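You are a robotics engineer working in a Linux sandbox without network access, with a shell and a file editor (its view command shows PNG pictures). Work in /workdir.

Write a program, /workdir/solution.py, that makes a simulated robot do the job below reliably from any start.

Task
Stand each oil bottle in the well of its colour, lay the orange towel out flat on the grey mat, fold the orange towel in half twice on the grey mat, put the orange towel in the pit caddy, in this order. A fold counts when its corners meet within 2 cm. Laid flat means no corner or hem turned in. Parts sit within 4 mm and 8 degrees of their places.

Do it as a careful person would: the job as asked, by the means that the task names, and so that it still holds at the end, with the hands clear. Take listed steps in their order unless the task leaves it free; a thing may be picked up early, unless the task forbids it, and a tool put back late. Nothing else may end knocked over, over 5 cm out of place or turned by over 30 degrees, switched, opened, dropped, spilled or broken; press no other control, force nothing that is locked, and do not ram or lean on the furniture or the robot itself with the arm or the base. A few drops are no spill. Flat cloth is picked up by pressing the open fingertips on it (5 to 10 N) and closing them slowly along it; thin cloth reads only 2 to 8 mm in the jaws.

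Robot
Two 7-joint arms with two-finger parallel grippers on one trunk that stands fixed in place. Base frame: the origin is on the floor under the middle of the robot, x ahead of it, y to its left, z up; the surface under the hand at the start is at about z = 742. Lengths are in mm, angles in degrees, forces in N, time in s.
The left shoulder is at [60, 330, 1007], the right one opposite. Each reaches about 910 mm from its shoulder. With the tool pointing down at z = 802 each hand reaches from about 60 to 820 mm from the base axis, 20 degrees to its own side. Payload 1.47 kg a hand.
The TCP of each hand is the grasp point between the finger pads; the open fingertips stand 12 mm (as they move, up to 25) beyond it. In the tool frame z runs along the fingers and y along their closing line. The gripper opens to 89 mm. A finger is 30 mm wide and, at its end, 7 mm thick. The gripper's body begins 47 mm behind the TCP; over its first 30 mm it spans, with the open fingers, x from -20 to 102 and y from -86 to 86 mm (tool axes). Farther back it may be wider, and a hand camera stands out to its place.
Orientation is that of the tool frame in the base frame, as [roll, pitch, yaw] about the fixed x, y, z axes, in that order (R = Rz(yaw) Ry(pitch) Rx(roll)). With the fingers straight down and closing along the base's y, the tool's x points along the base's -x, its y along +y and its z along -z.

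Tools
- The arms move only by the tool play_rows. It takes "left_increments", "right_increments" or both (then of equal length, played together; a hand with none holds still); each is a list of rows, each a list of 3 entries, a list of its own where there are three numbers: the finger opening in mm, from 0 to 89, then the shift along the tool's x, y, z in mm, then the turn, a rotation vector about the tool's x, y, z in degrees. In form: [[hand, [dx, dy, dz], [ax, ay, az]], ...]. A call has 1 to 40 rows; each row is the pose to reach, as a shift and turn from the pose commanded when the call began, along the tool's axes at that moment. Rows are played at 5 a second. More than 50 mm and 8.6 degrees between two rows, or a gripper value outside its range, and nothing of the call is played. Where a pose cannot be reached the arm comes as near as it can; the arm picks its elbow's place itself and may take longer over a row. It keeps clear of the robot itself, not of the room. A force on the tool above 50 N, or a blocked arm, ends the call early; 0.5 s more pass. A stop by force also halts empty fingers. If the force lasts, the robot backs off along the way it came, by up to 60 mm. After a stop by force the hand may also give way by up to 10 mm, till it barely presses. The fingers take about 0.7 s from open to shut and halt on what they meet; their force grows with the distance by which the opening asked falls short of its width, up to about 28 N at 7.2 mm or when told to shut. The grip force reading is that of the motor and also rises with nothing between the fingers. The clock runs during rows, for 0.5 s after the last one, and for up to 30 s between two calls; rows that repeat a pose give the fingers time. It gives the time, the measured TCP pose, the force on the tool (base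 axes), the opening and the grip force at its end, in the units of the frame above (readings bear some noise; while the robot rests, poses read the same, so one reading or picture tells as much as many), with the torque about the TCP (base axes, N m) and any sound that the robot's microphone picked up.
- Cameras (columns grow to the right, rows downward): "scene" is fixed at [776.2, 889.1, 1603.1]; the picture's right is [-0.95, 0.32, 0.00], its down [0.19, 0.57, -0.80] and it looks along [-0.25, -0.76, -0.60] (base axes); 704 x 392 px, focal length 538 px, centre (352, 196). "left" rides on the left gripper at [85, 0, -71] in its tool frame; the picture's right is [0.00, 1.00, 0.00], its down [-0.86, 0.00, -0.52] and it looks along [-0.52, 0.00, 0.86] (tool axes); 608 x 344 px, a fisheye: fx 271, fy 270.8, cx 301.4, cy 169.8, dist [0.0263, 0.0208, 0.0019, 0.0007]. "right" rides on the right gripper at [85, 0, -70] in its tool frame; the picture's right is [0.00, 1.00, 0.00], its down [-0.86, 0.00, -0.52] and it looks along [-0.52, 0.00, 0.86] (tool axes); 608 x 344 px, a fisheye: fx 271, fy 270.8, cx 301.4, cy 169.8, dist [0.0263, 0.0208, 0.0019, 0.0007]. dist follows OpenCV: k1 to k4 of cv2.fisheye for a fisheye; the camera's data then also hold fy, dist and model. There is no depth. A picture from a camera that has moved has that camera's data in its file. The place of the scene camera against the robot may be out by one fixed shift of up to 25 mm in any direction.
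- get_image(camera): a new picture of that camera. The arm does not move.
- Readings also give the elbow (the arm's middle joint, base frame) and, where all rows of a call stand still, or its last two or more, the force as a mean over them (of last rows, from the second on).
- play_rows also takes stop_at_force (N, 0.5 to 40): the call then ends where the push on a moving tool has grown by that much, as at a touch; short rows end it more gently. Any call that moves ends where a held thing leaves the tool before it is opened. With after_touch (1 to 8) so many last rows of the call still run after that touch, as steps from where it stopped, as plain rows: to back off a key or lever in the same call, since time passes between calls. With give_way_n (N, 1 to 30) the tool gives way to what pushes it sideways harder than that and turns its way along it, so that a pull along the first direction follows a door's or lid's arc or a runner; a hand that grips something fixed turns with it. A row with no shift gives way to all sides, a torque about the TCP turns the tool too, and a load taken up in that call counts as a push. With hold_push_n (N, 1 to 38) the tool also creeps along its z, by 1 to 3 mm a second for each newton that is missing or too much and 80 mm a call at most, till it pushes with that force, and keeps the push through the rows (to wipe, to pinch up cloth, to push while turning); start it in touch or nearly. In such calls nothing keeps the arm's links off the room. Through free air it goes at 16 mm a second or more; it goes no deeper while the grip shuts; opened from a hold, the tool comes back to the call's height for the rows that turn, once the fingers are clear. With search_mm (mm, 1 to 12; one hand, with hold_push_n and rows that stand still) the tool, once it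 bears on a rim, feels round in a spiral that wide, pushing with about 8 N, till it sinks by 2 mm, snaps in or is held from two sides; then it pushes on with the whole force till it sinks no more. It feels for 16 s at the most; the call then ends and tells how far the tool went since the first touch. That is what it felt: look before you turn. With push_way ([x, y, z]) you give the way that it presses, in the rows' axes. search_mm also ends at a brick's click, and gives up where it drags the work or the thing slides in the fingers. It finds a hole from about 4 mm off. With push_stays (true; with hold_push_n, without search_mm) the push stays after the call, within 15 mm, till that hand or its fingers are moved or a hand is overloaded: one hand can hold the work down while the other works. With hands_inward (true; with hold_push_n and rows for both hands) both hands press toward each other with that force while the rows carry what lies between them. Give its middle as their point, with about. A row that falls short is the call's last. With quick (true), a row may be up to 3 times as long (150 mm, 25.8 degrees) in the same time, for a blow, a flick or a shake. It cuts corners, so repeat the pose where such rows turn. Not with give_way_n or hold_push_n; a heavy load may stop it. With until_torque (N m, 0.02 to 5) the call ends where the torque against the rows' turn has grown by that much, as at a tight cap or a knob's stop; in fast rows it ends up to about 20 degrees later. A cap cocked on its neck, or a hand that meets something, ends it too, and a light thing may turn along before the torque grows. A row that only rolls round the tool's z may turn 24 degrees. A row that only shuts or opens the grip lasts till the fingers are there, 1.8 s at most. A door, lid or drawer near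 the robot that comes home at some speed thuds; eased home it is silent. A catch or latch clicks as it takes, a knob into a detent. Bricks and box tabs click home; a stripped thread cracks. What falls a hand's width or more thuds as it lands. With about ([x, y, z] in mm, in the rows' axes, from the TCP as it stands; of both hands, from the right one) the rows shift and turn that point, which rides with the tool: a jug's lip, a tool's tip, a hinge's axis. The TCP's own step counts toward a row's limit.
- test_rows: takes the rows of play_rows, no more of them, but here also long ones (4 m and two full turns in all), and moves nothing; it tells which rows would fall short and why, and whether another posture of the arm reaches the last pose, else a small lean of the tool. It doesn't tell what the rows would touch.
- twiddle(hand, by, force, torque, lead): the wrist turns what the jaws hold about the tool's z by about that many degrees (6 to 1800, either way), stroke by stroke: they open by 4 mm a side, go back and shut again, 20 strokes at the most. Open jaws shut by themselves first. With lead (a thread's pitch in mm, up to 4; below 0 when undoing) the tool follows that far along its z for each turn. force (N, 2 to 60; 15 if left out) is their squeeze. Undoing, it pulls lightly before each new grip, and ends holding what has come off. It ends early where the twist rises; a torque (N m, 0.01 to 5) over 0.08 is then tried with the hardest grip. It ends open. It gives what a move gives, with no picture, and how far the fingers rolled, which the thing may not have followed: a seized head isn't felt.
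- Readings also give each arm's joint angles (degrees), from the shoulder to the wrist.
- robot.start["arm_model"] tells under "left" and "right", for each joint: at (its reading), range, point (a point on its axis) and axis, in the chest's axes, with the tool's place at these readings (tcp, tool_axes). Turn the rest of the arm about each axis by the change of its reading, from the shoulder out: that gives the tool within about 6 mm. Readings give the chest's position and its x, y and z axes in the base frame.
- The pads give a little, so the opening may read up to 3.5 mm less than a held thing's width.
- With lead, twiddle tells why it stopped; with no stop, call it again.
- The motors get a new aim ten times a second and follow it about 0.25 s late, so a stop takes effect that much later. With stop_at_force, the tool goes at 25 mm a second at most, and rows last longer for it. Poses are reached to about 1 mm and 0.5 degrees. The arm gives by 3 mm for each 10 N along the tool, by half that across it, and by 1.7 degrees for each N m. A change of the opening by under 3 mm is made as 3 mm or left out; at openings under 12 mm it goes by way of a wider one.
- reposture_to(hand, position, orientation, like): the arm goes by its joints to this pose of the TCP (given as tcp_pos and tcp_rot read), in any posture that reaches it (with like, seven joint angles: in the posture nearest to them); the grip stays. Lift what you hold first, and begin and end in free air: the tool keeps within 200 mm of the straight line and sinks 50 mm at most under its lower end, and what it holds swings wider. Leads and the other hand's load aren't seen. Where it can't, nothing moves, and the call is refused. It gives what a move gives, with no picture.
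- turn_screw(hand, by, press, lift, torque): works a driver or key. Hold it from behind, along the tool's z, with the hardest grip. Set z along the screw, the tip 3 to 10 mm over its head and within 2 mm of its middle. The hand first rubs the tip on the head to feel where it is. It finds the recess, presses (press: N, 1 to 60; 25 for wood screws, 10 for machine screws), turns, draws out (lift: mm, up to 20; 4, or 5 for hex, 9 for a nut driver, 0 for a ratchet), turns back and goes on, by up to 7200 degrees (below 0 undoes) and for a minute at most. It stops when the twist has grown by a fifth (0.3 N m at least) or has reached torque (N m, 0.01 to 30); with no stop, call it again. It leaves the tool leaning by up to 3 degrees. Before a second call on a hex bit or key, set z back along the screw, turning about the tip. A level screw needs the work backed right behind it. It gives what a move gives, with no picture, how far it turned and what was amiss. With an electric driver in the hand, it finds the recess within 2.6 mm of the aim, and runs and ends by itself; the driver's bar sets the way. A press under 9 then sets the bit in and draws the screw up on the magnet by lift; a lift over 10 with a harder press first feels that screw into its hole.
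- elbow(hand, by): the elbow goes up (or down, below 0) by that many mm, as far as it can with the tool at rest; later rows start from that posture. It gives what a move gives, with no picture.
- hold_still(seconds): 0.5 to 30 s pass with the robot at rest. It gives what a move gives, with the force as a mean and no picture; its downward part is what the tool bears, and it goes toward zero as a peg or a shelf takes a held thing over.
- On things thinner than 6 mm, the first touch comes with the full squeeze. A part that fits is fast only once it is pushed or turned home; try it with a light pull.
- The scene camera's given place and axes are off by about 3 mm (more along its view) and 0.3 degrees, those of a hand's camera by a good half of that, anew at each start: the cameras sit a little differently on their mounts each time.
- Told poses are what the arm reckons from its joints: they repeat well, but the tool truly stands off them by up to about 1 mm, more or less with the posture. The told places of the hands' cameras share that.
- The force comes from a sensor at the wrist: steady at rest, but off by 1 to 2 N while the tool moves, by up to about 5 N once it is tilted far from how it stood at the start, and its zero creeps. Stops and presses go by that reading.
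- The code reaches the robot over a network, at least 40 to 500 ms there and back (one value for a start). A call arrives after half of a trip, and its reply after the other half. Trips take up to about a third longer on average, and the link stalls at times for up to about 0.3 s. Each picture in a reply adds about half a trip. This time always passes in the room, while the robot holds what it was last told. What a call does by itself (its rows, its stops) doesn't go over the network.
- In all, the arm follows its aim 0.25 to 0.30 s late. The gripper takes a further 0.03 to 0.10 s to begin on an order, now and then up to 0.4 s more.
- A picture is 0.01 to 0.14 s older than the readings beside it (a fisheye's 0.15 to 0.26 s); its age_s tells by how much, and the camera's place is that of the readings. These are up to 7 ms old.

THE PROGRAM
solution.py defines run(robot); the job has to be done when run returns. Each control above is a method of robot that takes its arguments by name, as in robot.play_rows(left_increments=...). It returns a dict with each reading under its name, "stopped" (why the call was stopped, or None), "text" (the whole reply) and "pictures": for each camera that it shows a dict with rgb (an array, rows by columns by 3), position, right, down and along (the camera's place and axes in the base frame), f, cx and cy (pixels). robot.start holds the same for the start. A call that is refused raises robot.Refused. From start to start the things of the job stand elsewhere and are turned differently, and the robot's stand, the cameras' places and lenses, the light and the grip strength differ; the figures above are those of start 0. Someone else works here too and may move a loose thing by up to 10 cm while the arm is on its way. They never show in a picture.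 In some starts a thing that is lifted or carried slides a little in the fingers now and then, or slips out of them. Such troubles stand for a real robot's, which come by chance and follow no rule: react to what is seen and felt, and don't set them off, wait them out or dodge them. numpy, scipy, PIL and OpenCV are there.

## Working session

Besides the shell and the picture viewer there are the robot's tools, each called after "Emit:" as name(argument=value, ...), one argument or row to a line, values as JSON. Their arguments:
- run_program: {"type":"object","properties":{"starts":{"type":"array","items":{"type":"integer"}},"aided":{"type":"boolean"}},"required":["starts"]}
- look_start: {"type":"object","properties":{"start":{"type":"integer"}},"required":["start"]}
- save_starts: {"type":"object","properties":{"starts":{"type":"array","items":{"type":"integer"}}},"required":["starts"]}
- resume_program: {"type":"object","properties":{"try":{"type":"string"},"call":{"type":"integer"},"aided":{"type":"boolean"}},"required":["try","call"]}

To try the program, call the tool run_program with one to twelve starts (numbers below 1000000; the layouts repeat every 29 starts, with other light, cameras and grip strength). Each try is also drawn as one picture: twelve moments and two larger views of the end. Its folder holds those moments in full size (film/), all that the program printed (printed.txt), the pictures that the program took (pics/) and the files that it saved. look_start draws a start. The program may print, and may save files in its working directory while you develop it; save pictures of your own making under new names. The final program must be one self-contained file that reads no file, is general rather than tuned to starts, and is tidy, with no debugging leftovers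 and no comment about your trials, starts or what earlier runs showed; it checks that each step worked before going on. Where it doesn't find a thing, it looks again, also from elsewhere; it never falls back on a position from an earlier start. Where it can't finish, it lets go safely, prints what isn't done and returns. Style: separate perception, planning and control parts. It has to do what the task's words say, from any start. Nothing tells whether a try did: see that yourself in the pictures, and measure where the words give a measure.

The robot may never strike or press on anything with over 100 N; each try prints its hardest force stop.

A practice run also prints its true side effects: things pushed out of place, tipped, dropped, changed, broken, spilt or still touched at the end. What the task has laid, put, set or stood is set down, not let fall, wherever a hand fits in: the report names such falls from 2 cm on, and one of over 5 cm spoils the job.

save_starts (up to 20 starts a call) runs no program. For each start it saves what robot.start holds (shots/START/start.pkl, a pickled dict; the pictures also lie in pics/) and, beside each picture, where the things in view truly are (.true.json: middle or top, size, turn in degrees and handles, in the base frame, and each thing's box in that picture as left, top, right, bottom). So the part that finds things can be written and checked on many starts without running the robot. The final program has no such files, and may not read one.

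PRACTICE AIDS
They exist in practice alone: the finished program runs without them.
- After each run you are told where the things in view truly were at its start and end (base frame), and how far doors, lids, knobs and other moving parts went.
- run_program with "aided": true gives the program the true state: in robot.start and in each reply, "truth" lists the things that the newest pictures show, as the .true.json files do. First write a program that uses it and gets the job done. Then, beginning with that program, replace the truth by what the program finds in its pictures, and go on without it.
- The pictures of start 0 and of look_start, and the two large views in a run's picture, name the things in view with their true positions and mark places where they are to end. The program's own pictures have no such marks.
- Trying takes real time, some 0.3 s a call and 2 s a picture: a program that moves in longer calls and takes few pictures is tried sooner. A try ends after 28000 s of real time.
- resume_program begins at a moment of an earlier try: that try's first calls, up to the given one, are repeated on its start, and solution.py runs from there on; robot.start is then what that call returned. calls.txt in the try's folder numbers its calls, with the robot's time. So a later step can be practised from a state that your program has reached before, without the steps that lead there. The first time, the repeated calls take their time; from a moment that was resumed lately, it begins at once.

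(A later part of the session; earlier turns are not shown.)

```bash
cd /workdir && ls && ls src dev && wc -l src/*.py solution.py && cat build.sh
```

```text
build.sh
dev
geo.py
last.sh
mont.py
pics
runs
shots
solution.py
src
src_bak1
src_bak2
start0
summ.py
top.py
dev:
an1.py
an2.py
an3.py
cap.py
cap2.py
chk_b.py
chk_b2.py
chk_c.py
chk_f.py
chk_g.py
chk_l.py
chk_p.py
chk_s.py
chk_t.py
chk_w.py
ctl0.py
ctl1.py
data.py
dry.py
e1.py
e10.py
e11.py
e12.py
e13.py
e14.py
e15.py
e16.py
e17.py
e2.py
e20.py
e21.py
e3.py
e30.py
e31.py
e32.py
e33.py
e34.py
e35.py
e36.py
e4.py
e40.py
e41.py
e42.py
e43.py
e45.py
e46.py
e48.py
e5.py
e50.py
e51.py
e52.py
e53.py
e55.py
e56.py
e57.py
e58.py
e59.py
e6.py
e60.py
e61.py
e62.py
e63.py
e64.py
e65.py
e66.py
e67.py
e7.py
e8.py
e9.py
elb.py
ends.py
film.py
half.py
heaps.py
hook.py
lastn.py
lay.py
p.py
pk.py
pl.py
raw.py
room.py
rooms.py
seq.py
show.py
sq.py
sw.py
tab.py
tint.py
tips.py
vp.py
wide.py
x2.py
x3.py
x_common.py
zoom.py

src:
a_base.py
b_see.py
b_see2.py
c_plan.py
c_plan2.py
c_plan3.py
d_ctl.py
e_bottles.py
e_towel.py
   130 src/a_base.py
   254 src/b_see.py
   196 src/b_see2.py
   130 src/c_plan.py
   312 src/c_plan2.py
   133 src/c_plan3.py
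   113 src/d_ctl.py
   182 src/e_bottles.py
   231 src/e_towel.py
  1752 solution.py
  3433 total
cd /workdir; cat src/a_base.py src/b*.py src/c*.py src/d*.py src/e*.py "$@" > solution.py; python3 -m pyflakes solution.py 2>/dev/null | head; python3 -c "import ast;ast.parse(open('solution.py').read())"
```

```bash
cd /workdir && cat src/a_base.py src/b*.py
```

```text
"""Stands the oil bottles in their wells, spreads and folds the towel, and puts it in the caddy.

The file has five parts: geometry, perception, planning, control and the steps of the job.
Lengths are in mm, angles in degrees, forces in N; places are in the robot's base frame.
"""
from collections import namedtuple
from contextlib import suppress
from itertools import combinations, permutations, product

import cv2
import numpy as np
from scipy.spatial.transform import Rotation

# The robot
HANDS = ("left", "right")
SHOULDER = {"left": np.array([60.0, 330.0, 1007.0]), "right": np.array([60.0, -330.0, 1007.0])}
WRIST_TO_TCP = 247.0
WRIST_OFFSET = 76.0
FULL_STRETCH = 640.0            # shoulder to wrist, with the elbow not quite straight
EASY_STRETCH = 625.0
ELBOW_ROOM = 300.0              # a wrist nearer to its shoulder drives the elbow back
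CAMERA_IN_TOOL = np.array([85.0, 0.0, -71.0])
CLEAR_VIEW = 21.0               # from the tool's z to the middle of what the fingers leave free
TIP = 25.0                      # how far the nearly shut fingertips stand beyond the TCP
OPEN = 89.0

# The things
TABLE = 742.0
HUES = {"red": 4.0, "yellow": 54.0, "green": 135.0, "blue": 218.0, "purple": 279.0}
RIM = 776.5                     # height of the rings on the wells
WELL_PITCH = 35.5
WELLS_TO_TRAY = 135.0           # from the row of wells to the middle of the tray
CADDY_SIZE = (274.0, 184.0)
WELLS_TO_MIDDLE = 115.0
FLOOR = 744.5                   # floor of the tray and of the wells
BOTTLE_RADIUS = 13.0
BOTTLE_HEIGHT = 95.0
CAP_HEIGHT = 78.0               # middle of the cap over the bottle's foot
FOOT_HIDDEN = 1.3               # the foot's rounded edge looks this much farther off than it is
MAT_SIZE = np.array([494.0, 474.0])
TOWEL_LENGTH, TOWEL_WIDTH = 372.0, 257.0
CARRY = 1135.0                  # height of fingertips that carry the hanging towel
FRONT = 45.0                    # how far behind the mat's front edge the towel is laid
WIDE_HOLD = 285.0               # hands farther apart than this don't hold a short hem
DIAGONAL_HOLD = 348.0           # nor, beyond this, a long one
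RIGHT_LIMIT = -260.0            # other things lie to the right of this, from the mat's middle
MARGIN = 3.0                    # the towel's outline looks this much larger than it is
PACKET = np.array([194.0, 136.0])       # the towel, folded twice
BESIDE = 9.0                    # from an edge to the finger that is set down beside it
TRAIL_SLANT = 30.0
TRAIL_SKEW = 25.0


# ======================================================================================
# Geometry
# ======================================================================================

Pose = namedtuple("Pose", "pos yaw lean grip")
Pose.__doc__ = """A pose of a hand: the tool points down with its camera toward the heading
`yaw`; then the fingers swing out along the level vector `lean`, by its length in degrees."""


def pose_at(xy, z, yaw, grip, lean=(0.0, 0.0)):
    return Pose(np.array([xy[0], xy[1], z], float), float(yaw), np.array(lean, float), float(grip))


def norm(v):
    return float(np.linalg.norm(v))


def unit(v):
    return np.asarray(v, float) / max(norm(v), 1e-9)


def wrap(angle):
    return (angle + 180.0) % 360.0 - 180.0


def heading(v):
    return float(np.degrees(np.arctan2(v[1], v[0])))


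def way(angle):
    return np.array([np.cos(np.radians(angle)), np.sin(np.radians(angle))])


def left_of(v):
    return np.array([-v[1], v[0]])


def swing(lean):
    return Rotation.from_rotvec([lean[1], -lean[0], 0.0], degrees=True)


def rotation(pose):
    return swing(pose.lean) * Rotation.from_euler("xyz", [180.0, 0.0, pose.yaw], degrees=True)


def pose_from(position, turn, grip):
    axis = turn.apply([0.0, 0.0, 1.0])
    lean = unit(axis[:2]) * np.degrees(np.arctan2(norm(axis[:2]), -axis[2]))
    yaw = heading((swing(lean).inv() * turn).apply([1.0, 0.0, 0.0]))
    return Pose(np.array(position, float), yaw, lean, grip)


def fingertip(pose):
    return pose.pos + rotation(pose).apply([0.0, 0.0, TIP])


def by_fingertip(pose):
    """The pose that has its fingertips where the given one has its TCP."""
    return pose._replace(pos=2 * pose.pos - fingertip(pose))


def shifted(pose, xy=(0.0, 0.0), z=0.0):
    return pose._replace(pos=pose.pos + [xy[0], xy[1], z])


def project(picture, points):
    """Pixels (column, row) at which a hand camera shows points of the base frame."""
    d = np.asarray(points, float) - picture["position"]
    x, y, z = d @ picture["right"], d @ picture["down"], d @ picture["along"]
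    r = np.maximum(np.hypot(x, y), 1e-9)
    angle = np.arctan2(r, z)
    k, a2 = picture["dist"], angle * angle
    scale = angle * (1 + a2 * (k[0] + a2 * (k[1] + a2 * (k[2] + a2 * k[3])))) / r
    return np.stack([picture["cx"] + picture["f"] * x * scale,
                     picture["cy"] + picture["fy"] * y * scale], -1)


# ======================================================================================
# Perception
# ======================================================================================

def gripper_mask(picture, tool):
    """Pixels that the hand's own fingers and body may cover."""
    half = tool.grip / 2
    reach = TIP - 13.0 * (tool.grip / OPEN) ** 3
    boxes = [((-22, 24), (-70, 70), (-75, -50))]
    for side in (-1, 1):
        boxes.append(((-17, 17), (side * (half - 3), side * (half + 12)), (-25, reach + 3)))
        boxes.append(((-17, 19), (side * (half - 3), side * (half + 24)), (-50, reach - 32)))
    mask = np.zeros(picture["rgb"].shape[:2], np.uint8)
    for xs, ys, zs in boxes:
        points = [(x, y, z) for x in xs for y in np.linspace(*ys, 5) for z in zs]
        pixels = project(picture, tool.pos + rotation(tool).apply(points))
        cv2.fillConvexPoly(mask, cv2.convexHull(np.int32(np.clip(pixels, -2000, 2000))), 1)
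    return mask


def sample(picture, points):
    """Colours (0 to 1) at a grid of points, and where the camera really sees them."""
    pixels = project(picture, points).astype(np.float32)
    columns, rows = pixels[..., 0], pixels[..., 1]
    rgb = cv2.remap(picture["rgb"], columns, rows, cv2.INTER_LINEAR).astype(np.float32) / 255
    seen = cv2.remap(1 - picture["covered"], columns, rows, cv2.INTER_NEAREST) > 0
    seen &= np.hypot(columns - picture["cx"], rows - picture["cy"]) < 1.13 * picture["f"]
    return rgb, seen


class Plan:
    """A picture laid out on a level plane; rows run along x and columns along y."""

    def __init__(self, picture, middle, half, z, step):
        self.step, self.z = step, z
        half = np.broadcast_to(half, 2)
        self.origin = np.asarray(middle, float)[:2] - half
        x, y = np.meshgrid(*[o + np.arange(0, 2 * h + step / 2, step)
                             for o, h in zip(self.origin, half)], indexing="ij")
        self.xy = np.dstack([x, y])
        self.rgb, self.seen = sample(picture, np.dstack([x, y, np.full_like(x, z)]))
        self.hue, self.saturation, self.value = cv2.split(cv2.cvtColor(self.rgb, cv2.COLOR_RGB2HSV))

    def place(self, row, column):
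        return self.origin + self.step * np.array([row, column], float)

    def at(self, layer, xy):
        """Values of a layer at places; 0 off the plan."""
        index = (np.asarray(xy, float).reshape(1, -1, 2) - self.origin) / self.step
        index = index.astype(np.float32)
        values = cv2.remap(np.float32(layer), index[..., 1], index[..., 0], cv2.INTER_LINEAR)
        return values.reshape(np.shape(xy)[:-1])

    def disc(self, radius):
        size = 2 * int(round(radius / self.step)) + 1
        return cv2.getStructuringElement(cv2.MORPH_ELLIPSE, (size, size))

    def coloured(self, colour):
        least = 0.55 if colour == "yellow" else 0.38
        width = 11.0 if colour in ("red", "yellow") else 22.0
        return ((np.abs(wrap(self.hue - HUES[colour])) < width) & (self.saturation > least)
                & (self.value > 0.06) & self.seen)


def circle(radius, count=24):
    return radius * np.array([way(a) for a in np.arange(count) * 360.0 / count])


# -------------------------------------------------------------------- bottles and caddy

Ring = namedtuple("Ring", "xy colour")


def band_kernel(step, inner, outer, facing=0.0, span=180.0):
    """Averages over a ring, or over its arc within `span` of a heading."""
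    size = int(np.ceil(outer / step)) + 1
    x, y = np.mgrid[-size:size + 1, -size:size + 1] * step
    r = np.hypot(x, y)
    kernel = np.clip((outer - r) / step + 0.5, 0, 1) * np.clip((r - inner) / step + 0.5, 0, 1)
    kernel *= np.abs(wrap(np.degrees(np.arctan2(y, x)) - facing)) <= span
    return np.float32(kernel / kernel.sum())


def fit_circle(plan, layer, near, slack, high, low, facing=0.0, span=180.0):
    """The centre round which a layer is high between one pair of radii and low between another,
    and by how much."""
    fit = (cv2.filter2D(layer, -1, band_kernel(plan.step, *high, facing, span))
           - cv2.filter2D(layer, -1, band_kernel(plan.step, *low, facing, span)))
    fit[np.linalg.norm(plan.xy - near, axis=2) > slack] = -1.0
    weight = np.maximum(fit - 0.93 * fit.max(), 0)
    if not weight.any():
        return near, 0.0
    return (plan.xy * weight[..., None]).sum((0, 1)) / weight.sum(), float(fit.max())


def centre_ring(picture, xy):
    """The exact middle of a bright ring round a dark hole that lies near xy."""
    plan = Plan(picture, xy, 24.0, RIM, 0.4)
    value = np.minimum(plan.value, np.percentile(plan.at(plan.value, xy + circle(15.3)), 60))
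    return fit_circle(plan, value, xy, 5.0, (14.0, 16.6), (10.0, 12.6))[0]


def miss_of_foot(picture, foot, well, colour):
    """How far a held bottle, just over its well, has to move to line up with it.

    Its foot and the ring are measured in one picture, so the camera's own errors cancel.
    """
    facing = heading(picture["position"][:2] - well)
    plan = Plan(picture, foot, 30.0, foot[2], 0.3)
    white = plan.rgb.min(2)
    white = np.minimum(white / max(np.median(plan.at(white, foot[:2] + circle(5.0))), 0.05), 0.8)
    foot, edge = fit_circle(plan, white, foot[:2], 10.0, (11.5, 13.0), (13.0, 14.5), facing, 75.0)
    plan = Plan(picture, well, 28.0, RIM, 0.3)
    paint = np.float32(plan.saturation * plan.value * (np.abs(wrap(plan.hue - HUES[colour])) < 25))
    ring, clear = fit_circle(plan, paint, well, 6.0, (15.2, 17.0), (17.0, 18.8), facing, 70.0)
    if edge < 0.15:
        return None
    dbg('   foot',r1(foot),'ring',r1(ring-well),round(edge,2),round(clear,2))
    return (ring if clear > 0.03 else well) - foot + FOOT_HIDDEN * way(facing + 180.0)


def find_rings(picture, middle, half):
    """Empty wells. A ring that glare has bleached comes without a colour."""
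    plan = Plan(picture, middle, half, RIM, 1.25)
    shade = np.log(plan.value + 0.04)
    arcs = np.sort([cv2.filter2D(shade, -1, band_kernel(plan.step, 14.0, 16.6, facing, 22.5))
                    for facing in range(0, 360, 45)], axis=0)
    contrast = arcs[:3].mean(0) - cv2.filter2D(shade, -1, band_kernel(plan.step, -1.0, 11.5))
    contrast *= cv2.erode(np.uint8(plan.seen), plan.disc(12.0))
    peaks = (contrast > 0.6) & (contrast == cv2.dilate(contrast, plan.disc(14.0)))
    masks = {colour: plan.coloured(colour) for colour in HUES}
    rings = []
    for xy in plan.xy[peaks][np.argsort(-contrast[peaks])][:12]:
        xy = centre_ring(picture, xy)
        share = {c: plan.at(mask, xy + circle(15.3)).mean() for c, mask in masks.items()}
        colour = max(share, key=share.get)
        rings.append(Ring(xy, colour if share[colour] > 0.35 else None))
    return rings


def find_standing(picture, middle, half):
    """Places of upright bottles by colour: a coloured cap on a white shoulder."""
    plan = Plan(picture, middle, half, FLOOR + CAP_HEIGHT, 0.8)
    found = {}
    for colour in HUES:
        mask = cv2.morphologyEx(np.uint8(plan.coloured(colour)), cv2.MORPH_CLOSE, plan.disc(1.0))
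        mask = cv2.morphologyEx(mask, cv2.MORPH_OPEN, plan.disc(5.5))
        count, labels, stats, _ = cv2.connectedComponentsWithStats(mask)
        palest = 0.33
        for label in range(1, count):
            if not 170 < stats[label, cv2.CC_STAT_AREA] * plan.step ** 2 < 480:
                continue
            depth = cv2.distanceTransform(np.uint8(labels == label), cv2.DIST_L2, 5)
            depth = cv2.GaussianBlur(depth, (0, 0), 1.5)
            xy = plan.xy[depth > 0.85 * depth.max()].mean(0)
            facing = heading(picture["position"][:2] - xy)
            shoulder = [[*(xy + 12.0 * way(facing + a)), FLOOR + z]
                        for a in (-40, -20, 0, 20, 40) for z in (58.0, 63.0)]
            rgb, _ = sample(picture, np.array([shoulder]))
            tint = np.median(1 - rgb.min(2) / (rgb.max(2) + 1e-3))
            bright = np.median(rgb.max(2)) > 0.5 * plan.at(plan.value, xy + circle(5.0, 8)).mean()
            if tint < palest and bright and plan.at(plan.seen, xy + circle(11.0)).mean() > 0.8:
                palest, found[colour] = tint, xy
    return found


class Caddy(namedtuple("Caddy", "middle row side order")):
    """`middle` is the middle well, `row` the direction in which the wells follow `order`,
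    and `side` says whether the tray lies to the left (1) or right (-1) of that direction."""

    @property
    def inward(self):
        return self.side * left_of(self.row)

    @property
    def tray(self):
        return self.middle + WELLS_TO_TRAY * self.inward

    def well(self, colour):
        return self.middle + (self.order.index(colour) - 2) * WELL_PITCH * self.row

    def outline(self, margin=0.0):
        centre = self.middle + WELLS_TO_MIDDLE * self.inward
        long, short = np.array(CADDY_SIZE) / 2 + margin
        return np.array([centre + a * long * self.inward + b * short * self.row
                         for a, b in ((-1, -1), (-1, 1), (1, 1), (1, -1))])

    def distance(self, xy):
        """How far a place lies outside the caddy; below 0 inside it."""
        return -cv2.pointPolygonTest(np.float32(self.outline()), (float(xy[0]), float(xy[1])), True)


def fit_row(places, indices):
    """Middle and direction of the row of wells through places with known numbers."""
    places, along = np.array(places), (np.array(indices) - 2.0) * WELL_PITCH
    row = unit((along - along.mean()) @ (places - places.mean(0)))
    return places.mean(0) - along.mean() * row, row


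def find_row(rings):
    """Five rings in a row at the wells' pitch, in their order."""
    for first, last in combinations(rings, 2):
        if abs(norm(last.xy - first.xy) - 4 * WELL_PITCH) < 7:
            wanted = np.linspace(first.xy, last.xy, 5)
            row = [min(rings, key=lambda ring: norm(ring.xy - xy)) for xy in wanted]
            if all(norm(ring.xy - xy) < 3.5 for ring, xy in zip(row, wanted)):
                return row
    return None


def read_caddy(picture, row):
    """The caddy from its five empty wells; None if their colours can't be told."""
    named = [ring.colour for ring in row if ring.colour]
    if len(set(named)) < max(4, len(named)):
        return None
    spare = [colour for colour in HUES if colour not in named]
    order = tuple(ring.colour or spare[0] for ring in row)
    middle, direction = fit_row([ring.xy for ring in row], range(5))
    plan = Plan(picture, middle, 280.0, RIM - 10, 2.0)

    def wall_brightness(caddy):
        corners = caddy.outline(-3.0)
        walls = np.concatenate([np.linspace(corners[a], corners[b], 30)[6:]
                                for a, b in ((0, 3), (1, 2))])
        seen = plan.at(plan.seen, walls) > 0.9
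        return np.median(plan.at(plan.value, walls)[seen]) if seen.sum() > 8 else 1.0

    return min((Caddy(middle, direction, side, order) for side in (1, -1)), key=wall_brightness)


def refit_caddy(caddy, rings, bottles):
    """A known caddy's new place, from its empty wells and the bottles in the others."""
    marks = [(ring.xy, ring.colour) for ring in rings] + [(xy, c) for c, xy in bottles.items()]
    named = [(xy, caddy.order.index(colour)) for xy, colour in marks if colour]
    trials = [caddy]
    for (a, i), (b, j) in combinations(named, 2):
        if i != j and abs(norm(a - b) - abs(i - j) * WELL_PITCH) < 5:
            middle, row = fit_row([a, b], [i, j])
            trials.append(caddy._replace(middle=middle, row=row))
    best = []
    for trial in trials:
        hits = {}
        for xy, colour in marks:
            for index, name in enumerate(caddy.order):
                if colour in (name, None) and norm(xy - trial.well(name)) < 5:
                    hits.setdefault(index, xy)
        if len(hits) > len(best):
            best = hits
    if len(best) < 3:
        return None
    middle, row = fit_row(list(best.values()), list(best))
    return caddy._replace(middle=middle, row=row)


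# ------------------------------------------------------------------------ mat and towel

class Mat(namedtuple("Mat", "middle out")):
    """`out` runs along the mat's sides, away from the robot."""

    @property
    def left(self):
        return left_of(self.out)

    def place(self, depth, side):
        """The place `depth` behind the mat's front edge and `side` to the left of its middle."""
        return self.middle + (depth - MAT_SIZE[0] / 2) * self.out + side * self.left

    def depth(self, xy):
        return (xy - self.middle) @ self.out + MAT_SIZE[0] / 2

    def side(self, xy):
        return (xy - self.middle) @ self.left

    def margin(self, points):
        """How far the outermost of some points lies inside the mat."""
        offsets = np.abs((np.asarray(points) - self.middle) @ np.transpose([self.out, self.left]))
        return float((MAT_SIZE / 2 - offsets).min())


def find_mat(picture, middle):
    """The rectangle of the mat's size that is grey inside its edge and wood outside it."""
    plan = Plan(picture, middle, 600.0, TABLE, 3.0)
    red, _, blue = cv2.split(plan.rgb)
    warmth = np.clip(((red - blue) / (red + blue + 0.02) - 0.06) / 0.06, -1, 1) * plan.seen
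    grid = np.dstack(np.mgrid[-122:123, -122:123] * plan.step)
    best, mat = 0.3, None
    for angle in range(-44, 45, 2):
        axes = np.transpose([way(angle), way(angle + 90)])
        beyond = (np.abs(grid @ axes) - MAT_SIZE / 2).max(2)
        outside, inside = (beyond > 0) & (beyond < 15), (beyond < 0) & (beyond > -15)
        kernel = np.float32(outside / outside.sum() - inside / inside.sum()) / 2
        fit = cv2.filter2D(np.float32(warmth), -1, kernel, borderType=cv2.BORDER_CONSTANT)
        if fit.max() > best:
            best = fit.max()
            mat = Mat(plan.place(*np.unravel_index(fit.argmax(), fit.shape)), way(angle))
    return mat


Tip = namedtuple("Tip", "xy inward angle to_stripe index")
Edge = namedtuple("Edge", "length bulge stripe_off stripe_slant")
Edge.__doc__ = """A piece of the outline: how far it strays from its chord, how far from its middle
the stripe runs into it, and by how many degrees the stripe is out of square there."""


class Box(namedtuple("Box", "middle out depth width")):
    def place(self, depth, side):
        """The place so far behind the middle and to the left of it."""
        return self.middle + depth * self.out + side * left_of(self.out)

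    @property
    def corners(self):
        return np.array([self.place(a * self.depth / 2, b * self.width / 2)
                         for a, b in ((-1, 1), (-1, -1), (1, -1), (1, 1))])


def fit_line(points):
    """A point on the line through points, and its direction."""
    return points.mean(0), np.linalg.svd(points - points.mean(0), full_matrices=False)[2][0]


def crossing(a, b):
    return a[0] + a[1] * (left_of(b[1]) @ (b[0] - a[0])) / (left_of(b[1]) @ a[1])


class Cloth:
    """The towel's outline, counterclockwise with a point every PITCH mm."""

    PITCH = 2.0

    def __init__(self, plan, mask, white):
        contour = max(cv2.findContours(mask, cv2.RETR_EXTERNAL, cv2.CHAIN_APPROX_NONE)[0], key=len)
        points = plan.origin + plan.step * contour[:, 0, ::-1]
        points = np.mean([np.roll(points, k, 0) for k in range(-2, 3)], axis=0)
        if cv2.contourArea(np.float32(points), True) < 0:
            points = points[::-1]
        run = np.cumsum(np.linalg.norm(points - np.roll(points, 1, 0), axis=1))
        marks = np.arange(run[0], run[-1], self.PITCH)
        self.outline = np.transpose([np.interp(marks, run, column) for column in points.T])
        self.area = cv2.contourArea(np.float32(self.outline))
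        self.spread = self.area / (TOWEL_LENGTH * TOWEL_WIDTH)
        self.middle = plan.xy[mask > 0].mean(0)
        tangent = np.roll(self.outline, -3, 0) - np.roll(self.outline, 3, 0)
        normal = tangent[:, ::-1] * [-1, 1] / np.linalg.norm(tangent, axis=1)[:, None].clip(1e-6)
        self.stripe = plan.xy[cv2.erode(np.uint8(white), plan.disc(3.0)) > 0]
        self.whole = plan.at(plan.seen, self.outline - 5.0 * normal).min() > 0.5

    def run(self, first, last):
        """Indices of the outline from one index to another."""
        count = len(self.outline)
        return (first + np.arange((last - first) % count + 1)) % count

    def tips(self):
        """The corners of the outline, in their order along it."""
        ahead = np.roll(self.outline, -11, 0) - self.outline
        behind = np.roll(self.outline, 11, 0) - self.outline
        angles = np.degrees(np.arctan2(behind[:, 1], behind[:, 0])
                            - np.arctan2(ahead[:, 1], ahead[:, 0])) % 360
        least = np.min([np.roll(angles, k) for k in range(-9, 10)], axis=0)
        return [Tip(self.outline[i], unit(unit(ahead[i]) + unit(behind[i])), angles[i],
                    np.linalg.norm(self.stripe - self.outline[i], axis=1).min(initial=200.0), i)
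                for i in np.flatnonzero((angles == least) & (angles < 145))]

    def edge(self, first, second):
        """Describes the outline between two tips, taken the shorter way round."""
        points = self.outline[min(self.run(first.index, second.index),
                                  self.run(second.index, first.index), key=len)]
        along, length = unit(second.xy - first.xy), norm(second.xy - first.xy)
        bulge = np.abs((points - first.xy) @ left_of(along)).max()
        gaps = np.linalg.norm(self.stripe[:, None] - points[::3], axis=2).min(1, initial=99.0)
        if not (gaps < 8.0).any():
            return Edge(length, bulge, None, None)
        end = np.median(self.stripe[gaps < 8.0], axis=0)
        near = self.stripe[np.linalg.norm(self.stripe - end, axis=1) < 70.0]
        slant = np.degrees(np.arcsin(min(abs(unit(near.mean(0) - end) @ along), 1.0)))
        return Edge(length, bulge, (end - first.xy) @ along - length / 2, slant)

    def lengthwise(self, a, b):
        """How nearly (0 to 1) the stripe runs along the line between two places; 0 if it hardly shows."""
        if len(self.stripe) < 300:
            return 0.0
        middle, along = fit_line(self.stripe)
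        spreads = ((self.stripe - middle) @ np.transpose([along, left_of(along)])).std(0)
        return float(along @ unit(a - b)) ** 2 if spreads[0] > max(30.0, 2.2 * spreads[1]) else 0.0

    def is_flat(self):
        """Whether the outline has the towel's full size and four square corners."""
        box = self.box(way(0.0))
        tips = np.array([tip.xy for tip in self.tips() if tip.angle < 120.0] or [self.middle])
        gaps = np.linalg.norm(tips[:, None] - box.corners, axis=2).min(0)
        return (self.spread > 0.965 and gaps.max() < 24.0 and max(box.depth, box.width) > TOWEL_LENGTH
                and min(box.depth, box.width) > TOWEL_WIDTH - 7.0)

    def corners(self, box):
        """Where the lines along the four sides meet: near left, near right, far right, far left."""
        ends, lines = box.corners, []
        for start, end in zip(ends, np.roll(ends, -1, 0)):
            along, across = ((self.outline - start) @ axis for axis in (unit(end - start), left_of(unit(end - start))))
            lines.append(fit_line(self.outline[(np.abs(along / norm(end - start) - 0.5) < 0.36) & (np.abs(across) < 40.0)]))
        return np.array([crossing(lines[k - 1], lines[k]) for k in range(4)])

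    def stack(self, out):
        """The packet's outermost point toward its far left corner, and the direction of its long sides."""
        box = self.box(out)
        near_left, _, far_right, far_left = self.corners(box)
        out = unit(unit(far_left - near_left) + left_of(unit(far_right - far_left)) + box.out)
        outward = way(heading(out) + 45.0)
        corner = far_left - 5.0 * left_of(out)
        return corner + (((self.outline - corner) @ outward).max() - MARGIN) * outward, out

    def reach(self, xy, direction):
        """How far the outline lies from a place inside it."""
        along, beside = ((self.outline - xy) @ axis for axis in (direction, left_of(direction)))
        return float(np.median(along[(along > 0.0) & (np.abs(beside) < 20.0)]))

    def box(self, out):
        """The least rectangle round the outline; its `out` is the side nearest to that given."""
        angle = cv2.minAreaRect(np.float32(self.outline))[2]
        out = max((way(angle + 90 * k) for k in range(4)), key=lambda side: side @ out)
        axes = np.array([out, left_of(out)])
        low, high = np.percentile(self.outline @ axes.T, [2, 98], axis=0)
        return Box((low + high) / 2 @ axes, out, *(high - low))


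def find_towel(picture, middle, z=TABLE + 4.0):
    """The largest orange patch, with the white stripe that runs through it."""
    plan = Plan(picture, middle, 480.0, z, 1.25)
    red, green, _ = cv2.split(plan.rgb)
    tint = cv2.GaussianBlur((red - green) / (red + green + 0.04), (0, 0), 0.8)
    vivid = (tint > 0.175) & (plan.saturation > 0.55) & plan.seen
    core = np.uint8(vivid & (np.abs(plan.hue - 23.0) < 9.0))
    core = cv2.morphologyEx(core, cv2.MORPH_OPEN, plan.disc(4.0))
    count, labels = cv2.connectedComponents(cv2.dilate(core, plan.disc(22.0)))
    areas = np.bincount(labels[core > 0], minlength=count) * plan.step ** 2
    reds = np.bincount(labels[vivid & (np.abs(wrap(plan.hue)) < 8.0)], minlength=count)
    areas[reds * plan.step ** 2 > 0.15 * areas] = 0.0        # the tape gun's roll has a red hub
    if areas.max() < 9000.0:
        return None
    near = labels == areas.argmax()
    core = near & (core > 0)
    orange = near & (tint > 0.62 * np.median(tint[core])) & (plan.hue > 8.0) & (plan.hue < 40.0)
    orange = cv2.morphologyEx(np.uint8(orange & plan.seen), cv2.MORPH_OPEN, plan.disc(2.5))
    between = cv2.morphologyEx(orange, cv2.MORPH_CLOSE, plan.disc(45.0)) > 0
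    level = cv2.blur(green * core, (91, 91)) / cv2.blur(np.float32(core), (91, 91)).clip(1e-3)
    pale = plan.saturation < 0.3
    beside = np.uint8(pale & (green > 1.6 * level)) & cv2.dilate(orange, plan.disc(34.0))
    white = (between & pale & (green > 1.25 * level)) | (cv2.morphologyEx(beside, cv2.MORPH_OPEN, plan.disc(2.5)) > 0)
    mask = cv2.morphologyEx(orange | np.uint8(white), cv2.MORPH_CLOSE, plan.disc(4.0))
    return Cloth(plan, mask, white)
```

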